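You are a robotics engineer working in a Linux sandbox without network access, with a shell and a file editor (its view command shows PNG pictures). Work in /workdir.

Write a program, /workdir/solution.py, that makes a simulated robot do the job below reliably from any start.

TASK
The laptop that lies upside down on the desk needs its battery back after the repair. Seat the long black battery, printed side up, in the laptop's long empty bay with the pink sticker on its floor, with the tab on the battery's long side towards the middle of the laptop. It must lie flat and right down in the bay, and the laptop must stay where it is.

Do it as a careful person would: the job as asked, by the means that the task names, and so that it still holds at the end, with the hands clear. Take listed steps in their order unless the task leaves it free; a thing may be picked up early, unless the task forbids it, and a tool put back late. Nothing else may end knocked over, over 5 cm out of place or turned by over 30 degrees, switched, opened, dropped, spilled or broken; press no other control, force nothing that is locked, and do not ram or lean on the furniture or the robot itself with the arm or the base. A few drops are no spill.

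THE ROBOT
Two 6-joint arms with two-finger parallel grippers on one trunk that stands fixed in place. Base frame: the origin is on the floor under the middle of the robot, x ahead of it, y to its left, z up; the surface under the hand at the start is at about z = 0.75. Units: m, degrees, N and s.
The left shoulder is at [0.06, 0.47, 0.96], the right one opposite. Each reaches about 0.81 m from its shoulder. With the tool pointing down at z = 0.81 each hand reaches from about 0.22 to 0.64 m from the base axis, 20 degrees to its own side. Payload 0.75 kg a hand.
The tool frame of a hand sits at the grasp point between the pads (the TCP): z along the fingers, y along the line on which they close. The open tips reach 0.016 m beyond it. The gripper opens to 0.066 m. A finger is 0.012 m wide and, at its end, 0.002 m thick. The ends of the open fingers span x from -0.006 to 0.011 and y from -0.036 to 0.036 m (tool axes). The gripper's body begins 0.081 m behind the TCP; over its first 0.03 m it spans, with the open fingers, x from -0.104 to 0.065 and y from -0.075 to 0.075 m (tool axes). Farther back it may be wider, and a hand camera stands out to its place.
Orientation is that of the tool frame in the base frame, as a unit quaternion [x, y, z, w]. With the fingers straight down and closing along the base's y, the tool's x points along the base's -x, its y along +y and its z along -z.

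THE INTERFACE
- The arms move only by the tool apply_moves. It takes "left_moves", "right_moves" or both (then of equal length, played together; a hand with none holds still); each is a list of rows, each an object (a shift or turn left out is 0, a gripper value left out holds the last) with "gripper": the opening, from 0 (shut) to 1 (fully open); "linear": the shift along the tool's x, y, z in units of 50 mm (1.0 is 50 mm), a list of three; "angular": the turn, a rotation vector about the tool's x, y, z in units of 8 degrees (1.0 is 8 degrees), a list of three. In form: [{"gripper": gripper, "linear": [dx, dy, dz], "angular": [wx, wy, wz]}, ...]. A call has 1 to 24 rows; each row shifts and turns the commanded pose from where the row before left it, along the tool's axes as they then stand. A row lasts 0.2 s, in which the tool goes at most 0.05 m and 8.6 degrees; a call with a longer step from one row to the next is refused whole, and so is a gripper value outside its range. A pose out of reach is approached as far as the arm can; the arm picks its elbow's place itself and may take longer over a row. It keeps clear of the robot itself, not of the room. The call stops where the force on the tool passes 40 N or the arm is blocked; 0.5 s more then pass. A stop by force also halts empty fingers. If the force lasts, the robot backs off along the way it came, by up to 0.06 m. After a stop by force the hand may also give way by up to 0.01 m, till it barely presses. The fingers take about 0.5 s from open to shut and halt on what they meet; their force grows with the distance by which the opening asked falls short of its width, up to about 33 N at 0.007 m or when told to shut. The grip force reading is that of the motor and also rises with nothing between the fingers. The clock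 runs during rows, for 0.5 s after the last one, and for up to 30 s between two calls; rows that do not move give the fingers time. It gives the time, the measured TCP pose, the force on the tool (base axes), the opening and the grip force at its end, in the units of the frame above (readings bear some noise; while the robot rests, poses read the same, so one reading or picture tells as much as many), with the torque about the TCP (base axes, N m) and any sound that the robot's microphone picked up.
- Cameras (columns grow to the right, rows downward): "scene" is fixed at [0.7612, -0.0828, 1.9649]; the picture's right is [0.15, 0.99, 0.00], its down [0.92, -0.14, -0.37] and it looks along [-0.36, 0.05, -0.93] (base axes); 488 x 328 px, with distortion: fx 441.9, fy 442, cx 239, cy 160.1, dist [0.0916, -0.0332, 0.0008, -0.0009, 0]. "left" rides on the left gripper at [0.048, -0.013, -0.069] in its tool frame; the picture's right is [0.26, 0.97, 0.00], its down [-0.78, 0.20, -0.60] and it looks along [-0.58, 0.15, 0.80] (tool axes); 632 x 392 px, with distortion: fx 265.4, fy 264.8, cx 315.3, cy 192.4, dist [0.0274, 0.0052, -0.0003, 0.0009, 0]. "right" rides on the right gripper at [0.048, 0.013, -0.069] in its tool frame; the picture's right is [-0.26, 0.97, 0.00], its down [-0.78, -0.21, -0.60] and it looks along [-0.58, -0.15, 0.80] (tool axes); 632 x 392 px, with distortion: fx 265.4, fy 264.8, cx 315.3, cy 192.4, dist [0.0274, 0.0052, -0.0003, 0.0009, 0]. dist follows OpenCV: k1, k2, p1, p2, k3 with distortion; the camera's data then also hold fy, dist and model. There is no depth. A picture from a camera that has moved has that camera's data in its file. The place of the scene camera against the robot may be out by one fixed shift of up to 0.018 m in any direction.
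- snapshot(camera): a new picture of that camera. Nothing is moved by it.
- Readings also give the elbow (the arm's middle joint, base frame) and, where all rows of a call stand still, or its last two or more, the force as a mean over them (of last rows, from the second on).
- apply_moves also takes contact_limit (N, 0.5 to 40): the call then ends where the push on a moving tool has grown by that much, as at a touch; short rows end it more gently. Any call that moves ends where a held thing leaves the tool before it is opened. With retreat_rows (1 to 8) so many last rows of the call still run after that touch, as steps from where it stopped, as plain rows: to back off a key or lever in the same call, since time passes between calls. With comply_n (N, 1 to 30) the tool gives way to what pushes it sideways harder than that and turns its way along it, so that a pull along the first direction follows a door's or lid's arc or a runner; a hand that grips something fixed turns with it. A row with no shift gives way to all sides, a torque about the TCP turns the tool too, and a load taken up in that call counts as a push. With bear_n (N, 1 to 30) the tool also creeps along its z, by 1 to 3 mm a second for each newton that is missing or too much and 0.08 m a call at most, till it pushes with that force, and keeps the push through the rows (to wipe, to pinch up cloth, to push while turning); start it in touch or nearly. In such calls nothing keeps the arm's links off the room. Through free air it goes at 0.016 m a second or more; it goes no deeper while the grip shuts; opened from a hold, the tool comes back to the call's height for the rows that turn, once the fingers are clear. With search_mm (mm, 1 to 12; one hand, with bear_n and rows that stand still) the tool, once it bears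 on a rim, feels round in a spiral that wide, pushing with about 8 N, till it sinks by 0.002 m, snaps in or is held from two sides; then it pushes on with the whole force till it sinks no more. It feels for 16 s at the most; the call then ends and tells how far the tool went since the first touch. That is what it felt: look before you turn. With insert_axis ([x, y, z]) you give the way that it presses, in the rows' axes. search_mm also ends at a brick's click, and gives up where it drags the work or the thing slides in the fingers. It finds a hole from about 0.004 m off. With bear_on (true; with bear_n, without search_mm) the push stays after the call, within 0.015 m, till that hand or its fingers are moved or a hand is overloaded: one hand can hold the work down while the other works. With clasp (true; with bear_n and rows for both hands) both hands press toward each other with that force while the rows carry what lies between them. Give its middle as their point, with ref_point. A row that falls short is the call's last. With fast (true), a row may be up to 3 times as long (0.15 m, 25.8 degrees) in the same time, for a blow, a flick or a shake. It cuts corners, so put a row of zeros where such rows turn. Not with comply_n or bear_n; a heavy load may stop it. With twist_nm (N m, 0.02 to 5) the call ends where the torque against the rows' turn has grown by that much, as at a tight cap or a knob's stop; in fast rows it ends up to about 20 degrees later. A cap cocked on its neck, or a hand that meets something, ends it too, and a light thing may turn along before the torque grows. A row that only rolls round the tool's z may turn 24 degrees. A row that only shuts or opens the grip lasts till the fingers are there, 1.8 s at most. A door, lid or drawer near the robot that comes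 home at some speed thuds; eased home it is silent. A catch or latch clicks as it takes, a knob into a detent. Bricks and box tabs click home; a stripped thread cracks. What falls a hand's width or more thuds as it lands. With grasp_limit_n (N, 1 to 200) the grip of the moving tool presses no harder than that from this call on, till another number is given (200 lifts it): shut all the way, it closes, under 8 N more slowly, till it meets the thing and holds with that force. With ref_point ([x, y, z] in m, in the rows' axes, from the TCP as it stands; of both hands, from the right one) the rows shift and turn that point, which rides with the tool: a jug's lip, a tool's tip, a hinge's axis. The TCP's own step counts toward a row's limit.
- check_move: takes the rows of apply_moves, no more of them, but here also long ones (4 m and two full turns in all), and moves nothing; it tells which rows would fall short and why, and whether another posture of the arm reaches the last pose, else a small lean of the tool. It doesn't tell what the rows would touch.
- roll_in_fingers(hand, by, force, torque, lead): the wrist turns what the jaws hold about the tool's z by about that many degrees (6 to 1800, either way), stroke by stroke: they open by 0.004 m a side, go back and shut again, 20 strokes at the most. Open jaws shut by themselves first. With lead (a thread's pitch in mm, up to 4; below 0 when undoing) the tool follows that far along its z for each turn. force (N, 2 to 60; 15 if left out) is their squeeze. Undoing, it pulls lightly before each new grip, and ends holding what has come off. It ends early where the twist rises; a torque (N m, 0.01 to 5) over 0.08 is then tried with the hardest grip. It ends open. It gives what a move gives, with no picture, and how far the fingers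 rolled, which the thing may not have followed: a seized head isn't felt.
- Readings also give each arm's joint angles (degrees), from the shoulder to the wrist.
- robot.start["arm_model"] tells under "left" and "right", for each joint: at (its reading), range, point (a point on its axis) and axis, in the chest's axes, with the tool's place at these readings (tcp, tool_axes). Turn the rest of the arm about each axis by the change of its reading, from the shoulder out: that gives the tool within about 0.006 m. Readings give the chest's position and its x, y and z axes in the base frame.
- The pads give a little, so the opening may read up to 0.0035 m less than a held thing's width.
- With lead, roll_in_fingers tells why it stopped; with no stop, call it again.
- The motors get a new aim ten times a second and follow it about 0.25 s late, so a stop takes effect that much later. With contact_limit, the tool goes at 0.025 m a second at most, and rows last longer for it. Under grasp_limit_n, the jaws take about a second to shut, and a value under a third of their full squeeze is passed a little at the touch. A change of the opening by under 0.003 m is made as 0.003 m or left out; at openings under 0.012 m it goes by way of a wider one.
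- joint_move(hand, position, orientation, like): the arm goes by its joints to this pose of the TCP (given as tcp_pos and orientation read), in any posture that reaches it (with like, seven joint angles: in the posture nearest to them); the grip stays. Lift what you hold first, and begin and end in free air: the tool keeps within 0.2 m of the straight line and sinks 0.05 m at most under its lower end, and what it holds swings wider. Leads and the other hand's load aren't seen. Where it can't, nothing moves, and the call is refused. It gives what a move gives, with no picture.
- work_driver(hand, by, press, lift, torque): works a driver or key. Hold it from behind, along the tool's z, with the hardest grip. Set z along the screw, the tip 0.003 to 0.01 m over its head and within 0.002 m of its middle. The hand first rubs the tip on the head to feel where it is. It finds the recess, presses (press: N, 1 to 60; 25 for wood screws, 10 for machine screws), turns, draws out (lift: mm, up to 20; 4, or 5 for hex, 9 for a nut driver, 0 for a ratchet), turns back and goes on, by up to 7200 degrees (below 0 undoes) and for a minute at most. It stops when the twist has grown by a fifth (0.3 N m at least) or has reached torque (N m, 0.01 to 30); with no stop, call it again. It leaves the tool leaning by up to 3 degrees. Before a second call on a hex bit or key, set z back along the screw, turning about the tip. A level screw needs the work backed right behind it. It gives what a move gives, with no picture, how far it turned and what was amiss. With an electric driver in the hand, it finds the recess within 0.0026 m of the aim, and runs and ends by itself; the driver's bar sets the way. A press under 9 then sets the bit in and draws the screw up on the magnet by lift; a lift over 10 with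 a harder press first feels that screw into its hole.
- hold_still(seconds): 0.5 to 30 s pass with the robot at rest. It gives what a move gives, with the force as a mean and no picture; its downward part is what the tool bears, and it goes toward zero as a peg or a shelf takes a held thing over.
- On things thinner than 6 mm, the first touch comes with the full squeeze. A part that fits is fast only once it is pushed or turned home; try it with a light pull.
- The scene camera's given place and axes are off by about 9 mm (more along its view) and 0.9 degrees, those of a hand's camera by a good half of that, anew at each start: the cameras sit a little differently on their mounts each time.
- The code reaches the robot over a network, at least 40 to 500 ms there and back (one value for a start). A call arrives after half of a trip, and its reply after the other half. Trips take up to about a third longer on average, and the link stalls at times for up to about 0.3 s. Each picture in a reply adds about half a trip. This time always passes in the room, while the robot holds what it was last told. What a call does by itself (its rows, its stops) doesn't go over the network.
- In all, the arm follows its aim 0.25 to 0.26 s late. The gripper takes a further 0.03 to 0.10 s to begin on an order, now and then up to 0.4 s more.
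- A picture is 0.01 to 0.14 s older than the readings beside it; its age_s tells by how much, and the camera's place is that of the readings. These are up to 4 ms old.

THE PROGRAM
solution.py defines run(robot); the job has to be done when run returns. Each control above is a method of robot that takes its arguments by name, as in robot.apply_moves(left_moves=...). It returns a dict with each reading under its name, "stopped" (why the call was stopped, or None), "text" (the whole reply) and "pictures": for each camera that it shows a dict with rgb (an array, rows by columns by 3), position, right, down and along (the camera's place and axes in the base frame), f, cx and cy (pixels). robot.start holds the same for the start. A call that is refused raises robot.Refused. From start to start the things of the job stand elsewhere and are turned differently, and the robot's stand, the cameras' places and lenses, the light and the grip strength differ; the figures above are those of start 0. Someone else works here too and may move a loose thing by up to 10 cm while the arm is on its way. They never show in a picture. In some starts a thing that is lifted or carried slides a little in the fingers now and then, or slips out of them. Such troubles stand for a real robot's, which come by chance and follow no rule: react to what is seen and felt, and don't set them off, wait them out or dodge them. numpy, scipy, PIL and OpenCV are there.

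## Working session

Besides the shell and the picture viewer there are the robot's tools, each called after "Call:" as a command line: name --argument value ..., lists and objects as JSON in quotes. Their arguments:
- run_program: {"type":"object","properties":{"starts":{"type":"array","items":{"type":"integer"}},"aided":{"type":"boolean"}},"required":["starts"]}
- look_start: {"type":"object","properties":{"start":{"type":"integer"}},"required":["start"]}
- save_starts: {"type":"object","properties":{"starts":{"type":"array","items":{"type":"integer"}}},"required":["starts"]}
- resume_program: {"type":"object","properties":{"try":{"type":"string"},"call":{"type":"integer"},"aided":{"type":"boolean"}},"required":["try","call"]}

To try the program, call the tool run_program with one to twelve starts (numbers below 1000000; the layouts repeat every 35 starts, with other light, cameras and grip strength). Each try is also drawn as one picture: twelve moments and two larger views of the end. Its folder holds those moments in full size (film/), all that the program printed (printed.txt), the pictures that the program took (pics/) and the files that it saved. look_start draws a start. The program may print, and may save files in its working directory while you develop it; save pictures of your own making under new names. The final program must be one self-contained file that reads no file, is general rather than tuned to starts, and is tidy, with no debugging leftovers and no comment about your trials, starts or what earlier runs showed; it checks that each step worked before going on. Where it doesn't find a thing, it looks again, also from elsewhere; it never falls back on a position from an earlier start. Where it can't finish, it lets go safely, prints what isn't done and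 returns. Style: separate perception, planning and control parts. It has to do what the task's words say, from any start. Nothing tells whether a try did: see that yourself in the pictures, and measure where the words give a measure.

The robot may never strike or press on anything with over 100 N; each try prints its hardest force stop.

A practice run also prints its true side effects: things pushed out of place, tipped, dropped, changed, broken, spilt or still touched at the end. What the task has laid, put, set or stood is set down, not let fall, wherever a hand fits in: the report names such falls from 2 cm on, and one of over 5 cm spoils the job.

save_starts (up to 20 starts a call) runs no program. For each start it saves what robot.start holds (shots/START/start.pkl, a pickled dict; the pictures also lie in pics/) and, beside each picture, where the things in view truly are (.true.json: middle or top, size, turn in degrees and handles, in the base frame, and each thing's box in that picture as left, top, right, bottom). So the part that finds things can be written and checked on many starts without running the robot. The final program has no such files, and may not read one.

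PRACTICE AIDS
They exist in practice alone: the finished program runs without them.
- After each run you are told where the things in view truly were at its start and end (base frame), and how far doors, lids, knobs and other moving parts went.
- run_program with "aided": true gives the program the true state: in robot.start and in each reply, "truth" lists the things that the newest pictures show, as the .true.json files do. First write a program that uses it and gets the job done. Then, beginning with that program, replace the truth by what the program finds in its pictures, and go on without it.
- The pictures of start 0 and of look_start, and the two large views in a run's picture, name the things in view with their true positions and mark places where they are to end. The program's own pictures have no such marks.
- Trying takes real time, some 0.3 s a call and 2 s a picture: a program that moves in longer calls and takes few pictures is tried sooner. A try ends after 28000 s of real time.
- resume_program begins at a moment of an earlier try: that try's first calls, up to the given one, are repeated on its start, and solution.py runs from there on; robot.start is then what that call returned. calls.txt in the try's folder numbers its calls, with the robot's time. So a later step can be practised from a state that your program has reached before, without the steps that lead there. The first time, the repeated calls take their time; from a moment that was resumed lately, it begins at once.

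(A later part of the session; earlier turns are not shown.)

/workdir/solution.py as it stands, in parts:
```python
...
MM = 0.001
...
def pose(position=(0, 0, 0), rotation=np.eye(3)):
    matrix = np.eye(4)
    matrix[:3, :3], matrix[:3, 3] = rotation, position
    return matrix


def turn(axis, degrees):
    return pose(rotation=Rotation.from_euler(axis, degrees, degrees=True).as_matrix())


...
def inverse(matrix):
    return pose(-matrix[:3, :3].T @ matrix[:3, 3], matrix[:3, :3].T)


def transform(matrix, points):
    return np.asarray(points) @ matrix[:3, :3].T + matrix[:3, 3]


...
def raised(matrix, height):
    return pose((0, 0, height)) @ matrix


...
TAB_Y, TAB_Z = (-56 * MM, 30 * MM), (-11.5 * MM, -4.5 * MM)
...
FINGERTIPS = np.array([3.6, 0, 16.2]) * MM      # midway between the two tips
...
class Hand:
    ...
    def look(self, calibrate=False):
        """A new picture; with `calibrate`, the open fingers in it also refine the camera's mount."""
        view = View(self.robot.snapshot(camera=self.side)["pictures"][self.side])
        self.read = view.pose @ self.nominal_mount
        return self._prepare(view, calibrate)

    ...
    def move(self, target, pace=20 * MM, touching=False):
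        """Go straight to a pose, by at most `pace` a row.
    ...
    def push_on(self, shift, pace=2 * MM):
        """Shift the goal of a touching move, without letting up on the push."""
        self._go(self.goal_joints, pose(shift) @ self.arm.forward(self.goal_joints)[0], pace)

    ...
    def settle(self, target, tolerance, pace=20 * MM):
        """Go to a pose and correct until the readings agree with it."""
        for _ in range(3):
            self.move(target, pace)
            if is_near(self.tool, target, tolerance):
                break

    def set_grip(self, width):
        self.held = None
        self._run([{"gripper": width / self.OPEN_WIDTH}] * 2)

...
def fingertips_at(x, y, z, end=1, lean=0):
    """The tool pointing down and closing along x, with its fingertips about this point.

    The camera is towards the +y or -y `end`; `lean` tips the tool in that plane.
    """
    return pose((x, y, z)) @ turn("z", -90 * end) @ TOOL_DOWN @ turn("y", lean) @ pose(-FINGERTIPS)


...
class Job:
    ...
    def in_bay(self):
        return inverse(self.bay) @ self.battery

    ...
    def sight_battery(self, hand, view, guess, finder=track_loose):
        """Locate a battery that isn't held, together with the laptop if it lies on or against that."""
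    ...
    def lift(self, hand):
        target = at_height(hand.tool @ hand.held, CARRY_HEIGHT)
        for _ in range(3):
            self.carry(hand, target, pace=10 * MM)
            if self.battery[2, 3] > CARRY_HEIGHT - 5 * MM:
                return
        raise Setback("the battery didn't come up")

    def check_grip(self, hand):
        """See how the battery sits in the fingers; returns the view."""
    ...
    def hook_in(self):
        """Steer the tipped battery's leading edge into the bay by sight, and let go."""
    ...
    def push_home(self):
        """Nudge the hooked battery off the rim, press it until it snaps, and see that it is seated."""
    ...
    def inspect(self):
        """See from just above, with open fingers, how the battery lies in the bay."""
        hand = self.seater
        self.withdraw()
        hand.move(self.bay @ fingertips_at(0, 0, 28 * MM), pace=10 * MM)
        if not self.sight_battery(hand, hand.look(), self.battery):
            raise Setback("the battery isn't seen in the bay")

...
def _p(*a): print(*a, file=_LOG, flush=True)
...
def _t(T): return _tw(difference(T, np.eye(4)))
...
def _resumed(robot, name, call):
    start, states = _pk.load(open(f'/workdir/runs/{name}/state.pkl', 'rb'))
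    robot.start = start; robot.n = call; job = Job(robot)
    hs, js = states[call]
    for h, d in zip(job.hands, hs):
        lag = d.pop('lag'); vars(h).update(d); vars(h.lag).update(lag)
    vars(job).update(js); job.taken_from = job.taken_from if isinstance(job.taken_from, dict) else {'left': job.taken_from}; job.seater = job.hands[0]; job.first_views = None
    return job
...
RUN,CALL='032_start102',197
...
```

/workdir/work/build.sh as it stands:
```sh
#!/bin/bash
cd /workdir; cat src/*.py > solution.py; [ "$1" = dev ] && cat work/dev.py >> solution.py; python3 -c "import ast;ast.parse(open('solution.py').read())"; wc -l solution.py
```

```bash
cd /workdir; grep -v "fit B\|fit L\|stops so far" runs/034_start102/dev.txt | cut -c1-220
```

```text
 #198 l to [482.  127.2 825.2] miss [ 0.1  2.  -1.  -0.1  0.4  0.1] F [-7.8, 6.7, 3.1] lag [-1.2  1.5] [-0.2  0.7  0.1 -0.4 -0.3] t 316.4 tips [-0.  2. 27.]
   truth [('battery', [0.49, 0.128, 0.784], -90.0, 27), ('laptop', [0.57, 0.167, 0.771], -90.0, 0)]
   BAY True [483.  131.1 781. ] -1.6
 #199 bat True [483.1 131.7 790.3] -1.6 27.3 misread [-0.7 -3.  -0.8] mount [ 2.4 -1.8 -5.4]
   INSPECT [  0.1   0.6   9.3  -0.  -27.3   0. ] [-17.  -17.1   3.6   3.6]
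 #200 grip 0 0.0 25.4
 #201 l to [510.8 127.3 822.8] miss [-3.4 -2.2 -3.4  0.5  0.3  0.1] F [-25.9, 19.6, -0.1] lag [-1.   1.5] [ 0.1  0.6  0.1 -0.2  0. ] t 321.7 tips [24.5 -1.6 22.2]
 #202 l to [510.8 127.3 822.8] miss [-0.7  0.3 -1.6  0.2  0.2  0.1] F [12.4, -9.9, -6.2] lag [-1.   1.7] [ 0.1  0.5  0.  -0.1  0.1] t 322.7 tips [27.1  0.9 24. ]
 #203 l to [510.8 127.3 822.8] miss [-0.3  0.2 -1.1  0.1  0.2  0.1] F [-4.8, 3.8, -8.7] lag [-1.   1.8] [ 0.1  0.5  0.  -0.   0.2] t 323.5 tips [27.6  0.8 24.4]
 #204 l to [515.4 127.2 806.9] miss [ 1.1 -0.2  6.2 -0.2 -0.3 -0.1] F [-19.3, 14.8, 6.9] lag [-1.   1.8] [ 0.1  0.5  0.  -0.   0.2] t 325.5 tips [33.7  0.3 15.9]
   truth [('battery', [0.491, 0.128, 0.788], -90.0, 9), ('laptop', [0.57, 0.167, 0.771], -90.0, 0)]
 #206 push_on [27.4, -22.0, -1.5] [33.4  0.3 15.6]
   truth [('battery', [0.49, 0.128, 0.788], -90.0, 10), ('laptop', [0.57, 0.167, 0.771], -90.0, 0)]
 #208 push_on [26.8, -19.9, -1.1] [31.9  0.3 16.6]
   truth [('battery', [0.49, 0.128, 0.787], -90.0, 15), ('laptop', [0.57, 0.167, 0.771], -90.0, 0)]
 #210 push_on [26.3, -18.4, 0.6] [30.3  0.3 17.3]
   truth [('battery', [0.489, 0.128, 0.786], -90.0, 20), ('laptop', [0.57, 0.167, 0.771], -90.0, 0)]
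 #212 push_on [25.0, -18.0, 2.1] [28.8  0.4 18. ]
   truth [('battery', [0.489, 0.128, 0.784], -90.0, 25), ('laptop', [0.57, 0.167, 0.771], -90.0, 0)]
 #214 push_on [24.9, -18.7, 1.2] [26.6 -0.6 16.9]
   truth [('battery', [0.487, 0.127, 0.783], -90.0, 24), ('laptop', [0.57, 0.167, 0.771], -90.0, 0)]
 #216 push_on [24.6, -19.1, 0.2] [24.6 -0.5 16. ]
   truth [('battery', [0.486, 0.127, 0.783], -90.0, 24), ('laptop', [0.57, 0.167, 0.771], -90.0, 0)]
 #218 l to [506.7 125.6 821.3] miss [-0.3  1.  -1.9  0.2  0.2  0.1] F [-2.6, 1.8, -8.7] lag [-1.   1.9] [0.1 0.5 0.  0.  0.2] t 334.5 tips [23.9 -0.5 22.1]
 #219 grip 66 0.0661 0.1
 #220 l to [482.9 127.5 825.2] miss [ 3.6  0.1  5.2 -0.5 -0.6 -0.2] F [24.0, -19.2, -3.3] lag [-1.   1.7] [-0.1  0.3  0.  -0.1 -0.1] t 337.7 tips [ 3.8  0.  33.2]
   truth [('battery', [0.486, 0.127, 0.783], -90.0, 24), ('laptop', [0.57, 0.167, 0.771], -90.0, 0)]
   BAY True [482.9 130.9 781. ] -1.5
 #221 bat True [479.9 130.7 789.5] -1.5 24.1 misread [-0.4 -3.1 -1. ] mount [ 2.4 -1.8 -5.4]
   INSPECT [ -3.   -0.3   8.5   0.  -24.1  -0. ] [-17.2 -17.1   1.2   1.3]
```

```bash
cd /workdir; cat > work/exp16.py <<'E'
def experiment(r):
    job=_resumed(r,RUN,CALL); hand=job.seater
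    for first,step in ((10,(-1.5,-4)),(10,(-1.5,-4)),(10,(0,-4)),(13,(-2.5,-5))):
        job.inspect(); B=job.in_bay()
        if B[2,0]<0.2: break
        P=transform(B,(0.029,0,TAB_Z[1])); n=B[:3,2]
        tool=job.bay@fingertips_at(*P); n=job.bay[:3,:3]@n
        hand.set_grip(0)
        hand.settle(raised(tool,7*MM),1.5*MM,pace=5*MM)
        hand.move(pose(-first*MM*n)@tool,pace=2.5*MM,touching=True)
        for _ in range(5):
            hand.look()
            if transform(inverse(job.bay)@hand.tool,FINGERTIPS)[2]<6*MM: break
            hand.push_on(job.bay[:3,:3]@(step[0]*MM,0,step[1]*MM))
    job.inspect()
E
work/build.sh dev; (echo "RUN,CALL='032_start102',197"; cat work/exp16.py) >> solution.py
```

```text
1666 solution.py
```

Call:
resume_program --try "032_start102" --call 197 --aided true

```text
start 102: the program ran to its end; ended at 396 s after 76 calls; force stops 0; side effects: battery latch was changed; picture: runs/035_start102/film.png
truly, at the start (base frame, m): laptop battery middle [0.42, -0.183, 0.759], turned -162.0 degrees; battery bay top [0.48, 0.128, 0.766], turned -90.0 degrees; battery lock slider middle [0.511, 0.225, 0.777], slid to 0.0 (shut 0.0, open 0.006); memory clip on the battery side middle [0.53, 0.17, 0.777], slid to 0.0 (shut 0.0, open 0.004); blue memory module middle [0.565, 0.16, 0.775], turned -90.0 degrees; laptop middle [0.57, 0.168, 0.771], turned -90.0 degrees; laptop lid middle [0.57, 0.167, 0.754], turned to -0.0 degrees (shut 0.0, open 130.0); white antenna wire middle [0.624, 0.162, 0.782]; black antenna wire middle [0.628, 0.165, 0.782]; cross head screwdriver middle [0.574, -0.35, 0.758], turned -90.0 degrees
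truly, at the end (base frame, m): laptop battery middle [0.487, 0.127, 0.784], turned -90.0 degrees; battery bay top [0.48, 0.127, 0.766], turned -90.0 degrees; memory clip on the battery side middle [0.53, 0.17, 0.777], slid to 0.0 (shut 0.0, open 0.004); blue memory module middle [0.565, 0.159, 0.775], turned -90.0 degrees; battery lock slider middle [0.517, 0.225, 0.777], slid to 0.006 (shut 0.0, open 0.006); laptop lid middle [0.57, 0.167, 0.754], turned to -0.0 degrees (shut 0.0, open 130.0); laptop middle [0.57, 0.167, 0.771], turned -90.0 degrees; memory clip on the disk side middle [0.6, 0.17, 0.777], slid to 0.0 (shut 0.0, open 0.004); white antenna wire middle [0.624, 0.162, 0.782]; black antenna wire middle [0.628, 0.165, 0.782]; crumpled tissue middle [0.817, 0.065, 0.76]; cross head screwdriver middle [0.574, -0.35, 0.758], turned -90.0 degrees; brown notebook cover middle [0.686, -0.435, 0.765], turned to -0.0 degrees (shut 0.0, open 180.0); brown notebook middle [0.686, -0.435, 0.761], turned -78.0 degrees; green memory module middle [0.907, 0.099, 0.752], turned -45.0 degrees; hard disk middle [0.917, 0.139, 0.757], turned -99.0 degrees
truly, parts that move: battery lock slider slides from 0 (shut) to 6 (open) mm: 0 at the start, 0 to 6 on the way, 6 at the end; memory clip on the battery side slides from 0 (shut) to 4 (open) mm: 0 at the start, 0 to 0 on the way, 0 at the end; laptop lid turns from 0 (shut) to 130 (open) degrees: -0 at the start, -0 to -0 on the way, -0 at the end; memory clip on the disk side slides from 0 (shut) to 4 (open) mm: 0 at the start, 0 to 0 on the way, 0 at the end; brown notebook cover turns from 0 (shut) to 180 (open) degrees: -0 at the start, -0 to -0 on the way, -0 at the end
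```

```bash
cd /workdir; grep -v "fit B\|fit L\|stops so far\|BAY\| bat " runs/035_start102/dev.txt | sed -e "s/, ('laptop.*//; s/lag.* tips/tips/" | cut -c1-220
```

```text
 #198 l to [482.  127.2 825.2] miss [ 0.1  2.1 -1.  -0.1  0.4  0.1] F [-7.8, 6.7, 3.1] tips [-0.   2.1 27. ]
   truth [('battery', [0.49, 0.128, 0.784], -90.0, 27)
   INSPECT [  0.1   0.6   9.3  -0.  -27.4   0. ] [-17.  -17.1   3.7   3.5]
 #200 grip 0 0.0 25.4
 #201 l to [510.8 127.3 822.8] miss [-3.4 -2.  -3.   0.4  0.3  0.1] F [-25.7, 19.4, 0.0] tips [24.5 -1.4 22.6]
 #202 l to [510.8 127.3 822.8] miss [-0.7 -0.2 -2.2  0.2  0.2  0.1] F [-3.2, 2.3, -8.8] tips [27.1  0.4 23.4]
 #203 l to [510.8 127.3 822.8] miss [-0.3 -0.3 -0.7  0.1  0.1  0.1] F [-3.5, 3.6, -9.3] tips [27.6  0.3 24.9]
 #204 l to [515.4 127.2 806.9] miss [ 1.8 -0.3  5.  -0.2 -0.5 -0.1] F [-12.4, 9.5, 6.8] tips [34.5  0.3 14.7]
   truth [('battery', [0.492, 0.128, 0.789], -90.0, 5)
 #206 push_on [28.1, -20.7, -0.5] [35.  -0.2 14. ]
   truth [('battery', [0.492, 0.128, 0.79], -90.0, 3)
 #208 push_on [26.9, -20.0, 0.3] [35.7 -0.1 13.6]
   truth [('battery', [0.492, 0.128, 0.79], -90.0, 1)
 #210 push_on [26.8, -18.0, 2.2] [35.9 -0.2 13.5]
   truth [('battery', [0.493, 0.128, 0.79], -90.0, 0)
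 #212 push_on [22.6, -14.6, 9.6] [38.2  0.2 12.4]
   truth [('battery', [0.494, 0.128, 0.793], -90.0, 9)
 #214 push_on [23.5, -14.8, 13.2] [38.3  0.2 12.3]
 #215 l to [520.4 127.  821.3] miss [-0.8 -0.6 -1.6  0.   0.2 -0. ] F [-3.3, 0.7, -9.8] tips [37.5 -0.4 22.4]
 #216 grip 66 0.0661 0.1
 #217 l to [482.9 127.5 825.2] miss [ 3.9 -1.2  4.7 -0.5 -0.9 -0.4] F [23.1, -19.8, -4.5] tips [ 4.2 -1.2 32.7]
   truth [('battery', [0.489, 0.128, 0.784], -90.0, 27)
   INSPECT [ -0.2   0.4   9.2   0.1 -26.8  -0. ] [-17.3 -16.8   3.    3.5]
 #219 grip 0 0.0 25.8
 #220 l to [510.4 127.7 822.4] miss [-2.3  0.2 -3.   0.2  0.2  0.2] F [-24.9, 18.4, 0.9] tips [25.3  0.6 22.3]
 #221 l to [510.4 127.7 822.4] miss [-1.   0.7 -1.9  0.2  0.2  0.2] F [-26.2, 18.6, -0.1] tips [26.5  1.1 23.4]
 #222 l to [510.4 127.7 822.4] miss [-0.2  0.2 -1.   0.   0.1 -0.2] F [-3.8, 1.4, -8.6] tips [27.4  0.6 24.3]
 #223 l to [515.  127.6 806.5] miss [ 0.7  0.8  6.9 -0.1 -0.1  0.1] F [-21.0, 17.2, 6.9] tips [32.9  1.2 16.2]
   truth [('battery', [0.491, 0.128, 0.788], -90.0, 9)
 #225 push_on [27.3, -20.2, -1.2] [34.8  0.4 15.2]
   truth [('battery', [0.491, 0.128, 0.789], -90.0, 6)
 #227 push_on [27.7, -19.9, 0.5] [35.3  0.3 14.8]
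   truth [('battery', [0.491, 0.128, 0.789], -90.0, 4)
 #229 push_on [26.1, -18.7, 1.8] [35.3  0.3 14.8]
   truth [('battery', [0.491, 0.128, 0.789], -90.0, 4)
 #231 push_on [12.5, -7.8, 9.8] [36.6  0.4 14. ]
   truth [('battery', [0.492, 0.128, 0.79], -90.0, 0)
 #233 push_on [25.0, -15.6, 11.9] [37.8  0.5 13.2]
 #234 l to [519.9 127.9 821.3] miss [-0.6 -0.1  0.5  0.1  0.1 -0. ] F [-2.8, 2.1, -9.4] tips [37.2  0.4 24.5]
 #235 grip 66 0.0661 0.1
 #236 l to [482.8 128.  825.2] miss [ 4.8  0.5  6.4 -0.5 -0.7  0.1] F [25.4, -19.7, -3.7] tips [ 5.   0.4 34.3]
   truth [('battery', [0.488, 0.128, 0.784], -90.0, 26)
   INSPECT [ -0.8   0.3   9.   -0.1 -26.3   0.1] [-16.8 -17.3   3.1   2.6]
 #238 grip 0 0.0 26.2
 #239 l to [509.9 127.1 822. ] miss [-3.4 -0.5 -1.3 -0.   0.1  0.1] F [-25.7, 18.8, -0.1] tips [23.8 -0.3 23.5]
 #240 l to [509.9 127.1 822. ] miss [-0.9 -0.4  0.8  0.1  0.2  0.1] F [-25.4, 18.9, 0.1] tips [26.3 -0.1 25.6]
 #241 l to [514.3 126.9 806.1] miss [ 0.7 -0.3  7.2 -0.2 -0.2 -0.2] F [-18.5, 14.8, 6.2] tips [32.4 -0.1 16.1]
   truth [('battery', [0.49, 0.128, 0.788], -90.0, 8)
 #243 push_on [-17.3, 13.3, 7.9] [34.7  0.1 14.5]
   truth [('battery', [0.491, 0.128, 0.79], -90.0, 0)
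 #245 push_on [-3.1, 4.0, 10.7] [36.4  0.  14. ]
   truth [('battery', [0.492, 0.128, 0.792], -90.0, 6)
 #247 push_on [-9.0, 8.4, 11.8] [38.2  0.  12.4]
   truth [('battery', [0.494, 0.128, 0.794], -90.0, 15)
 #249 push_on [-8.2, 6.8, 14.8] [38.9 -0.6 11.4]
   truth [('battery', [0.494, 0.128, 0.796], -91.0, 21)
 #251 push_on [4.9, -2.6, 16.0] [39.9 -1.1 10.8]
 #252 l to [522.1 125.6 821.3] miss [-0.5 -1.3  1.4  0.1  0.1 -0.1] F [-3.7, 1.5, -8.2] tips [39.4 -2.4 25.4]
 #253 grip 66 0.0657 0.0
 #254 l to [482.7 127.5 825.2] miss [ 3.6 -0.3  5.9 -0.4 -0.8 -0.1] F [24.4, -20.4, -3.6] tips [ 3.9 -0.3 33.9]
   truth [('battery', [0.487, 0.128, 0.784], -90.0, 25)
   INSPECT [ -2.    0.7   8.6   0.  -25.1   0. ] [-17.2 -17.2   1.9   1.9]
 #256 grip 0 0.0 25.1
 #257 l to [508.7 127.5 821.1] miss [-1.8  0.3 -1.   0.1  0.1  0. ] F [-25.7, 18.9, 0.2] tips [24.3  1.  22.9]
 #258 l to [508.7 127.5 821.1] miss [-0.3 -0.   0.2  0.1  0.1  0. ] F [-20.6, 14.8, 0.8] tips [25.8  0.7 24.1]
 #259 l to [514.2 127.4 802.3] miss [ 2.2  0.7  8.8 -0.1 -0.1  0.2] F [-23.4, 18.1, 8.4] tips [33.9  1.5 13.9]
   truth [('battery', [0.49, 0.128, 0.791], -90.0, 2)
 #261 push_on [25.1, -17.0, 2.9] [35.8  0.4 13.6]
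   truth [('battery', [0.491, 0.127, 0.79], -91.0, 0)
 #263 push_on [24.9, -16.8, 4.9] [35.7  0.4 13.5]
   truth [('battery', [0.492, 0.127, 0.79], -91.0, 0)
 #265 push_on [25.1, -15.9, 7.7] [35.7  0.4 13.5]
   truth [('battery', [0.492, 0.127, 0.79], -91.0, 0)
 #267 push_on [22.7, -12.9, 8.9] [36.7  0.5 13. ]
   truth [('battery', [0.492, 0.127, 0.791], -91.0, 4)
 #269 push_on [26.2, -15.1, 10.3] [37.9  0.4 12.2]
 #270 l to [519.5 127.5 821.3] miss [ 0.1 -0.5  0.6 -0.3 -0.2 -0. ] F [12.6, -9.5, -6.8] tips [38.  -0.2 24.6]
 #271 grip 66 0.0661 0.0
 #272 l to [482.5 127.5 825.2] miss [ 5.3 -1.7  3.1 -0.5 -0.6  0. ] F [22.5, -17.9, -5.4] tips [ 5.5 -1.7 31.1]
   truth [('battery', [0.487, 0.127, 0.784], -90.0, 25)
   INSPECT [ -1.8  -0.1   8.8  -0.  -25.3  -0.2] [-17.1 -17.    2.1   2.3]
```

```bash
cd /workdir
cat > work/exp16.py <<'E'
def experiment(r):
    job=_resumed(r,RUN,CALL); hand=job.seater
    job.inspect(); B=job.in_bay(); W=57*MM
    P=transform(B,(0.028,0,TAB_Z[1]))
    tool=job.bay@fingertips_at(P[0]-W/2,0,P[2])
    hand.set_grip(W)
    hand.settle(raised(tool,7*MM),1.5*MM,pace=5*MM)
    hand.look()
    hand.move(job.bay@fingertips_at(P[0]-W/2+12*MM,0,P[2]-20*MM),pace=2.5*MM,touching=True)
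    v=hand.look(); job.sight_battery(hand,v,job.bay@pose((0.009,0,0.02))@turn('y',12)); _p('LEVERED',_t(job.in_bay()))
    hand.set_grip(0)
    v=hand.look(); job.sight_battery(hand,v,job.battery); _p('PINCHED',_t(job.in_bay()))
    hand.held=inverse(hand.tool)@job.battery
    job.lift(hand); job.check_grip(hand)
    job.hook_in(); job.push_home()
E
work/build.sh dev; (echo "RUN,CALL='032_start102',197"; cat work/exp16.py) >> solution.py
```

```text
1666 solution.py
```

Call:
resume_program --try "032_start102" --call 197 --aided true

```text
start 102: the program crashed; ended at 338 s after 10 calls; force stops 0; side effects: battery latch was changed; laptop battery is still touched; picture: runs/036_start102/film.png
truly, at the start (base frame, m): laptop battery middle [0.42, -0.183, 0.759], turned -162.0 degrees; battery bay top [0.48, 0.128, 0.766], turned -90.0 degrees; battery lock slider middle [0.511, 0.225, 0.777], slid to 0.0 (shut 0.0, open 0.006); memory clip on the battery side middle [0.53, 0.17, 0.777], slid to 0.0 (shut 0.0, open 0.004); blue memory module middle [0.565, 0.16, 0.775], turned -90.0 degrees; laptop middle [0.57, 0.168, 0.771], turned -90.0 degrees; laptop lid middle [0.57, 0.167, 0.754], turned to -0.0 degrees (shut 0.0, open 130.0); white antenna wire middle [0.624, 0.162, 0.782]; black antenna wire middle [0.628, 0.165, 0.782]; cross head screwdriver middle [0.574, -0.35, 0.758], turned -90.0 degrees
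truly, at the end (base frame, m): laptop battery middle [0.499, 0.124, 0.801], turned -89.0 degrees; battery bay top [0.482, 0.126, 0.766], turned -90.0 degrees; memory clip on the battery side middle [0.532, 0.17, 0.777], slid to 0.0 (shut 0.0, open 0.004); blue memory module middle [0.567, 0.159, 0.775], turned -90.0 degrees; laptop lid middle [0.572, 0.167, 0.754], turned to -0.0 degrees (shut 0.0, open 130.0); battery lock slider middle [0.518, 0.224, 0.777], slid to 0.006 (shut 0.0, open 0.006); laptop middle [0.572, 0.167, 0.771], turned -90.0 degrees; white antenna wire middle [0.626, 0.162, 0.782]; black antenna wire middle [0.63, 0.165, 0.782]; crumpled tissue middle [0.817, 0.065, 0.76]; cross head screwdriver middle [0.574, -0.35, 0.758], turned -90.0 degrees; green memory module middle [0.907, 0.099, 0.752], turned -45.0 degrees; brown notebook cover middle [0.686, -0.435, 0.765], turned to -0.0 degrees (shut 0.0, open 180.0); brown notebook middle [0.686, -0.435, 0.761], turned -78.0 degrees; hard disk middle [0.917, 0.139, 0.757], turned -99.0 degrees; usb charger middle [0.754, -0.238, 0.764], turned 124.0 degrees
truly, parts that move: battery lock slider slides from 0 (shut) to 6 (open) mm: 0 at the start, 0 to 6 on the way, 6 at the end; memory clip on the battery side slides from 0 (shut) to 4 (open) mm: 0 at the start, 0 to 0 on the way, 0 at the end; laptop lid turns from 0 (shut) to 130 (open) degrees: -0 at the start, -0 to -0 on the way, -0 at the end; memory clip on the disk side slides from 0 (shut) to 4 (open) mm: 0 at the start, 0 to 0 on the way, 0 at the end; brown notebook cover turns from 0 (shut) to 180 (open) degrees: -0 at the start, -0 to -0 on the way, -0 at the end
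Traceback (most recent call last):
  File "solution.py", line 1663, in run
    if 'experiment' in globals(): experiment(r)
                                  ~~~~~~~~~~^^^
  File "solution.py", line 1681, in experiment
    job.lift(hand); job.check_grip(hand)
    ~~~~~~~~^^^^^^
  File "solution.py", line 1404, in lift
    self.carry(hand, target, pace=10 * MM)
    ~~~~~~~~~~^^^^^^^^^^^^^^^^^^^^^^^^^^^^
  File "solution.py", line 1397, in carry
    hand.move(battery @ inverse(held), pace, touching)
    ~~~~~~~~~^^^^^^^^^^^^^^^^^^^^^^^^^^^^^^^^^^^^^^^^^
  File "solution.py", line 1611, in g
    out = f(s, *a, **k)
  File "solution.py", line 868, in move
    aimed, direction = self._go(self._joints(), displaced(target, -self.misreading), pace / slowing)
                       ~~~~~~~~^^^^^^^^^^^^^^^^^^^^^^^^^^^^^^^^^^^^^^^^^^^^^^^^^^^^^^^^^^^^^^^^^^^^^
  File "solution.py", line 895, in _go
    self._run(self._rows([self.arm.forward(aim)[0] for aim in aims]))
    ~~~~~~~~~^^^^^^^^^^^^^^^^^^^^^^^^^^^^^^^^^^^^^^^^^^^^^^^^^^^^^^^^
  File "solution.py", line 940, in _run
    raise Setback("the battery slipped out of the fingers")
<run_path>.Setback: the battery slipped out of the fingers
```

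```bash
cd /workdir; cat > work/show.sh <<'E'
#!/bin/bash
grep -v "fit B\|fit L\|stops so far\| bat True" /workdir/runs/$1*/dev.txt | sed -e "s/, ('laptop.*//; s/lag.* tips/tips/; s/lag .*//; s/^[^ ]*dev.txt://; s/BAY True \[[^]]*\] [-0-9.]*//" | grep -v '^ *$' | cut -c1-200
E
chmod +x work/show.sh; work/show.sh 036
```

```text
 #198 l to [482.  127.2 825.2] miss [ 0.   2.  -1.  -0.1  0.4  0.1] F [-7.7, 6.7, 3.1] tips [-0.1  2.  27. ]
   truth [('battery', [0.49, 0.128, 0.784], -90.0, 27)
   INSPECT [  0.1   0.6   9.3  -0.1 -27.3   0. ] [-16.9 -17.2   3.8   3.4]
 #200 grip 57 0.0566 0.1
 #201 l to [481.6 127.6 822.3] miss [-0.  -0.9  0.4  0.2  0.2  0.2] F [17.3, -14.3, -5.2] tips [-1.5 -0.8 25.5]
   truth [('battery', [0.49, 0.128, 0.784], -90.0, 27)
 #203 l to [493.6 127.2 795.3] miss [ 0.9 -2.2 11.  -0.2 -0.9  0.3] F [-16.5, 13.6, 13.6] tips [11.8 -2.3  9.1]
   truth [('battery', [0.494, 0.128, 0.796], -93.0, 21)
LEVERED [12.   0.7 25.2  0.8 20.9 -3.1]
 #205 grip 0 0.0429 32.6
   truth [('battery', [0.489, 0.126, 0.789], -90.0, 30)
PINCHED [ 7.6 -0.9 18.3  0.5 29.9  0.1]
   STOPPED stopped in row 4 (left hand): the held thing left the tool; the commanded pose is now the measured one
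   NOTE stopped in row 4 (left hand): the held thing left the tool; the commanded pose is now the measured one
!! SETBACK the battery slipped out of the fingers
Traceback (most recent call last):
  File "solution.py", line 1663, in run
    if 'experiment' in globals(): experiment(r)
                                  ~~~~~~~~~~^^^
  File "solution.py", line 1681, in experiment
    job.lift(hand); job.check_grip(hand)
    ~~~~~~~~^^^^^^
  File "solution.py", line 1404, in lift
    self.carry(hand, target, pace=10 * MM)
    ~~~~~~~~~~^^^^^^^^^^^^^^^^^^^^^^^^^^^^
  File "solution.py", line 1397, in carry
    hand.move(battery @ inverse(held), pace, touching)
    ~~~~~~~~~^^^^^^^^^^^^^^^^^^^^^^^^^^^^^^^^^^^^^^^^^
  File "solution.py", line 1611, in g
    out = f(s, *a, **k)
  File "solution.py", line 868, in move
    aimed, direction = self._go(self._joints(), displaced(target, -self.misreading), pace / slowing)
                       ~~~~~~~~^^^^^^^^^^^^^^^^^^^^^^^^^^^^^^^^^^^^^^^^^^^^^^^^^^^^^^^^^^^^^^^^^^^^^
  File "solution.py", line 895, in _go
    self._run(self._rows([self.arm.forward(aim)[0] for aim in aims]))
    ~~~~~~~~~^^^^^^^^^^^^^^^^^^^^^^^^^^^^^^^^^^^^^^^^^^^^^^^^^^^^^^^^
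  File "solution.py", line 940, in _run
    raise Setback("the battery slipped out of the fingers")
<run_path>.Setback: the battery slipped out of the fingers
```

```bash
cd /workdir; cat > work/exp16.py <<'E'
def experiment(r):
    job=_resumed(r,RUN,CALL); hand=job.seater
    job.inspect(); B=job.in_bay(); W=57*MM
    P=transform(B,(0.028,0,TAB_Z[1]))
    tool=job.bay@pose(P)@turn('y',-5)@fingertips_at(-W/2,0,0)
    hand.set_grip(W)
    hand.settle(raised(tool,7*MM),1.5*MM,pace=5*MM)
    step=job.bay[:3,:3]@(1.2*MM,0,-2.5*MM)
    hand.move(pose(2*step)@tool,pace=2.5*MM,touching=True)
    for _ in range(8):
        job.sight_battery(hand,hand.look(),job.battery); _p('LEVERED',_t(job.in_bay()))
        if job.in_bay()[2,0]<0.07: break
        hand.push_on(step)
    hand.set_grip(0)
    v=hand.look(); job.sight_battery(hand,v,job.battery); _p('PINCHED',_t(job.in_bay()))
    hand.held=inverse(hand.tool)@job.battery
    job.lift(hand); job.check_grip(hand)
    job.hook_in(); job.push_home()
E
work/build.sh dev; (echo "RUN,CALL='032_start102',197"; cat work/exp16.py) >> solution.py
```

```text
1666 solution.py
```

Call:
resume_program --try "032_start102" --call 197 --aided true

```text
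start 102: the program ran to its end; ended at 378 s after 54 calls; force stops 0; side effects: battery latch was changed; picture: runs/037_start102/film.png
truly, at the start (base frame, m): laptop battery middle [0.42, -0.183, 0.759], turned -162.0 degrees; battery bay top [0.48, 0.128, 0.766], turned -90.0 degrees; battery lock slider middle [0.511, 0.225, 0.777], slid to 0.0 (shut 0.0, open 0.006); memory clip on the battery side middle [0.53, 0.17, 0.777], slid to 0.0 (shut 0.0, open 0.004); blue memory module middle [0.565, 0.16, 0.775], turned -90.0 degrees; laptop middle [0.57, 0.168, 0.771], turned -90.0 degrees; laptop lid middle [0.57, 0.167, 0.754], turned to -0.0 degrees (shut 0.0, open 130.0); white antenna wire middle [0.624, 0.162, 0.782]; black antenna wire middle [0.628, 0.165, 0.782]; cross head screwdriver middle [0.574, -0.35, 0.758], turned -90.0 degrees
truly, at the end (base frame, m): laptop battery middle [0.486, 0.127, 0.775], turned -90.0 degrees; battery bay top [0.48, 0.127, 0.766], turned -90.0 degrees; memory clip on the battery side middle [0.53, 0.17, 0.777], slid to 0.0 (shut 0.0, open 0.004); blue memory module middle [0.565, 0.159, 0.775], turned -90.0 degrees; battery lock slider middle [0.517, 0.225, 0.777], slid to 0.006 (shut 0.0, open 0.006); laptop lid middle [0.57, 0.167, 0.754], turned to -0.0 degrees (shut 0.0, open 130.0); laptop middle [0.57, 0.167, 0.771], turned -90.0 degrees; memory clip on the disk side middle [0.6, 0.17, 0.777], slid to 0.0 (shut 0.0, open 0.004); white antenna wire middle [0.624, 0.162, 0.782]; black antenna wire middle [0.628, 0.165, 0.782]; crumpled tissue middle [0.817, 0.065, 0.76]; cross head screwdriver middle [0.574, -0.35, 0.758], turned -90.0 degrees; brown notebook cover middle [0.686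, -0.435, 0.765], turned to -0.0 degrees (shut 0.0, open 180.0); brown notebook middle [0.686, -0.435, 0.761], turned -78.0 degrees; green memory module middle [0.907, 0.099, 0.752], turned -45.0 degrees; hard disk middle [0.917, 0.139, 0.757], turned -99.0 degrees
truly, parts that move: battery lock slider slides from 0 (shut) to 6 (open) mm: 0 at the start, 0 to 6 on the way, 6 at the end; memory clip on the battery side slides from 0 (shut) to 4 (open) mm: 0 at the start, 0 to 0 on the way, 0 at the end; laptop lid turns from 0 (shut) to 130 (open) degrees: -0 at the start, -0 to -0 on the way, -0 at the end; memory clip on the disk side slides from 0 (shut) to 4 (open) mm: 0 at the start, 0 to 0 on the way, 0 at the end; brown notebook cover turns from 0 (shut) to 180 (open) degrees: -0 at the start, -0 to -0 on the way, -0 at the end
```

```bash
cd /workdir; work/show.sh 037 | grep -v "^  File\|^    [a-z~^]"
```

```text
 #198 l to [482.  127.2 825.2] miss [-0.3  1.8 -1.   0.   0.5  0.1] F [-5.1, 4.4, 3.6] tips [-0.4  1.8 27. ]
   truth [('battery', [0.49, 0.128, 0.784], -90.0, 27)
   INSPECT [  0.1   0.6   9.3  -0.  -27.3   0. ] [-17.  -17.1   3.6   3.6]
 #200 grip 57 0.0566 0.1
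 #201 l to [480.3 128.2 819.8] miss [ 1.4 -1.6  2.2  0.  -0.2  0.1] F [21.9, -18.3, -4.5] tips [ 0.1 -1.  24.9]
 #202 l to [480.3 128.2 819.8] miss [ 0.2 -0.6  1.  -0.1 -0.3  0.2] F [21.6, -18.2, -4.6] tips [-1.  -0.1 23.7]
 #203 l to [482.7 128.2 807.8] miss [-1.9 -0.4  3.7  0.2 -0.2  0.1] F [-14.4, 13.5, 7.9] tips [-0.8  0.2 14.4]
   truth [('battery', [0.489, 0.128, 0.785], -90.0, 21)
LEVERED [ -0.1   0.5  11.1  -0.1 -21.5   0. ]
 #205 push_on [-15.3, 12.4, 8.7] [ 1.4  0.6 13.8]
   truth [('battery', [0.489, 0.128, 0.787], -90.0, 14)
LEVERED [  1.5   0.5  14.    0.1 -13.5  -0. ]
 #207 push_on [-13.2, 12.0, 9.7] [ 3.7  0.3 11.8]
   truth [('battery', [0.49, 0.128, 0.789], -90.0, 5)
LEVERED [ 3.7  0.5 16.9  0.  -4.9  0. ]
 #209 push_on [-11.2, 10.3, 10.8] [ 5.4  0.4 10.7]
   truth [('battery', [0.491, 0.128, 0.791], -90.0, 1)
LEVERED [ 5.6  0.5 18.8 -0.   1.4 -0. ]
 #211 grip 0 0.0448 33.6
   truth [('battery', [0.493, 0.128, 0.79], -90.0, 0)
PINCHED [ 6.8 -0.1 18.5 -0.  -0.2  0.3]
 #213 l to [488.4 126.1 822.3] miss [-2.   2.6 -5.3  0.5  0.5  0.2] F [3.3, -2.0, -12.1] 
 #214 l to [488.4 126.1 822.3] miss [-1.7  1.7 -3.4  0.4  0.4  0.1] F [1.5, -0.7, -12.3] 
   truth [('battery', [0.491, 0.128, 0.801], -90.0, 0)
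 #215 held [ 0.6  6.7  5.3  5.8  0.4 -0.1] 0.0448
== hook_in
 #216 l to [480.1 126.5 822.3] miss [ 2.  -2.   3.7 -0.2 -0.4 -0.3] F [23.0, -19.1, -7.4] 
   truth [('battery', [0.486, 0.125, 0.808], -90.0, 1)
 #217 held [ 0.6  6.7  5.3  5.8  0.4 -0.1] 0.0448
    ENTRY [ -0.5  -3.   14.3  -0.4 -10.6  -0.3] [ 6.1  3.2 17.4 18.8]
 #218 l to [481.6 126.5 818.1] miss [-2.6 -1.4 -3.   0.  -0.  -0.1] F [-24.9, 19.6, -2.4] 
   truth [('battery', [0.48, 0.126, 0.795], -90.0, 10)
 #219 held [ 0.6  6.7  5.3  5.8  0.4 -0.1] 0.0448
    ENTRY [-2.6 -1.9  2.1  0.   0.1 -0.1] [2.4 1.9 2.5 2.6]
 #220 l to [481.4 125.9 814.6] miss [-1.1 -0.9 -1.2  0.1  0.1 -0.1] F [-22.6, 17.4, -1.7] 
   truth [('battery', [0.481, 0.126, 0.794], -90.0, 10)
 #221 held [ 0.6  6.7  5.3  5.8  0.4 -0.1] 0.0448
    ENTRY [-1.3 -1.7  1.4  0.1  0.1 -0.1] [1.3 1.7 1.5 1.7]
 #222 l to [481.2 126.2 814.6] miss [ 0.6 -0.6  0.2 -0.1 -0.  -0.1] F [22.2, -20.4, -8.6] 
   truth [('battery', [0.484, 0.125, 0.798], -90.0, 9)
 #223 held [ 0.6  6.7  5.3  5.8  0.4 -0.1] 0.0448
    ENTRY [ 0.1 -1.9  4.2 -0.2 -0.3 -0.1] [1.  2.  3.8 4.6]
 #224 l to [481.2 125.9 814.6] miss [ 1.3 -0.7  2.3 -0.3 -0.3 -0. ] F [17.6, -15.1, -3.2] 
   truth [('battery', [0.484, 0.126, 0.798], -90.0, 9)
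 #225 held [ 0.6  6.7  5.3  5.8  0.4 -0.1] 0.0448
    ENTRY [ 0.4 -1.9  6.1 -0.5 -0.4 -0.1] [1.6 2.1 5.2 7. ]
 #226 l to [480.9 126.1 814.6] miss [ 1.  -0.6  1.3 -0.3 -0.2 -0. ] F [1.5, -2.0, 1.0] 
   truth [('battery', [0.483, 0.126, 0.796], -90.0, 10)
 #227 held [ 0.6  6.7  5.3  5.8  0.4 -0.1] 0.0448
    ENTRY [ 0.1 -1.5  3.6 -0.3 -0.3 -0.1] [0.9 1.7 3.  4.2]
 #228 l to [481.4 126.2 814.6] miss [-0.2  0.1 -0.4  0.  -0.  -0. ] F [-12.0, 9.4, -0.8] 
   truth [('battery', [0.483, 0.126, 0.795], -90.0, 10)
 #229 held [ 0.6  6.7  5.3  5.8  0.4 -0.1] 0.0448
    ENTRY [-0.4 -0.9  2.7 -0.3  0.  -0.1] [0.2 1.  2.1 3.4]
 #230 l to [481.  126.  806.1] miss [ 0.5  0.2  1.9 -0.   0.2 -0.1] F [1.5, -0.6, 2.4] 
   truth [('battery', [0.483, 0.126, 0.788], -90.0, 10)
 #231 held [ 0.6  6.7  5.3  5.8  0.4 -0.1] 0.0448
    ENTRY [ 0.9 -1.  -4.1 -0.   0.1  0. ] [ 0.2  1.  -4.3 -4.2]
 #232 grip 66 0.0657 0.1
== push_home
 #233 l to [481.5 126.4 821.2] miss [-1.   1.3 -0.4  0.2  0.3 -0. ] F [0.8, -0.9, -8.7] tips [-3.6  0.2 23.6]
 #234 l to [482.8 127.5 825.2] miss [ 2.7 -0.3  4.2 -0.2 -0.1 -0.1] F [25.1, -18.4, -3.8] tips [ 2.7 -0.3 32.2]
   truth [('battery', [0.482, 0.127, 0.779], -90.0, 9)
   INSPECT [-1.6 -0.5  8.5 -0.3  9.4  0.1] [ -5.1  -6.  -12.4 -13.4]
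== nudge
 #236 l to [485.  127.  821.2] miss [-2.2  1.8 -5.1  0.3  0.6  0.2] F [-21.0, 18.5, -0.1] tips [-0.1  1.8 19. ]
 #237 l to [485.  127.  821.2] miss [-0.4  1.  -1.  -0.1  0.1  0.1] F [-0.9, 1.4, -9.0] tips [ 1.9  1.  23. ]
 #238 l to [485.  127.  803.7] miss [0.4 0.3 1.3 0.2 0.1 0. ] F [-9.9, 9.1, 3.4] tips [2.7 0.3 7.8]
 #239 l to [497.2 126.7 802.7] miss [-1.3 -1.2 -1.5  0.2  0.1  0.3] F [-23.1, 19.1, 2.7] tips [13.2 -1.2  4. ]
 #240 l to [488.2 126.9 805.2] miss [ 2.7 -2.1  2.1 -0.1 -0.3  0.1] F [25.8, -19.6, -5.6] tips [ 8.3 -2.1 10.1]
 #241 l to [490.9 124.8 821.2] miss [-0.2  0.  -2.   0.2 -0.   0. ] F [-1.9, 2.1, -9.7] tips [ 8.1 -2.1 22. ]
 #242 l to [482.7 127.1 825.2] miss [ 3.1 -1.2  4.2 -0.3 -0.7  0.1] F [23.5, -19.7, -3.8] tips [ 3.3 -1.2 32.2]
   truth [('battery', [0.486, 0.127, 0.775], -90.0, 0)
   INSPECT [ 0.5 -0.1  3.7  0.   0.6  0.3] [-14.2 -14.  -14.6 -14.4]
== press
 #244 grip 0 0.0 25.4
 #245 l to [483.5 131.  807.9] miss [-0.7 -2.6  2.  -0.1 -0.1  0.1] F [4.5, -3.8, 5.3] tips [-0.1  0.8 12.7]
 #246 l to [483.5 131.  807.9] miss [ 0.3 -0.5  0.1 -0.2  0.   0.1] F [9.1, -7.9, -0.8] tips [ 0.9  2.9 10.8]
   NOTE heard: snap
 #247 l to [483.5 131.  794.9] miss [ 0.   0.1  5.5 -0.2  0.   0.1] F [-10.0, 8.5, 12.0] tips [0.6 3.5 3.2]
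 #248 l to [483.5 131.1 821.2] miss [-2.1  1.5 -4.6  0.2  0.3 -0. ] F [-0.4, -0.3, -8.4] tips [-1.7  5.  19.4]
 #249 grip 66 0.0661 0.1
 #250 l to [482.8 127.6 825.2] miss [-0.2  2.3 -2.7  0.2  0.1 -0.3] F [-21.0, 18.5, 0.0] tips [-0.3  2.4 25.3]
   truth [('battery', [0.486, 0.127, 0.775], -90.0, 0)
   INSPECT [-0.   0.   3.9 -0.2  0.2  0.2] [-13.6 -14.4 -13.7 -14.6]
```

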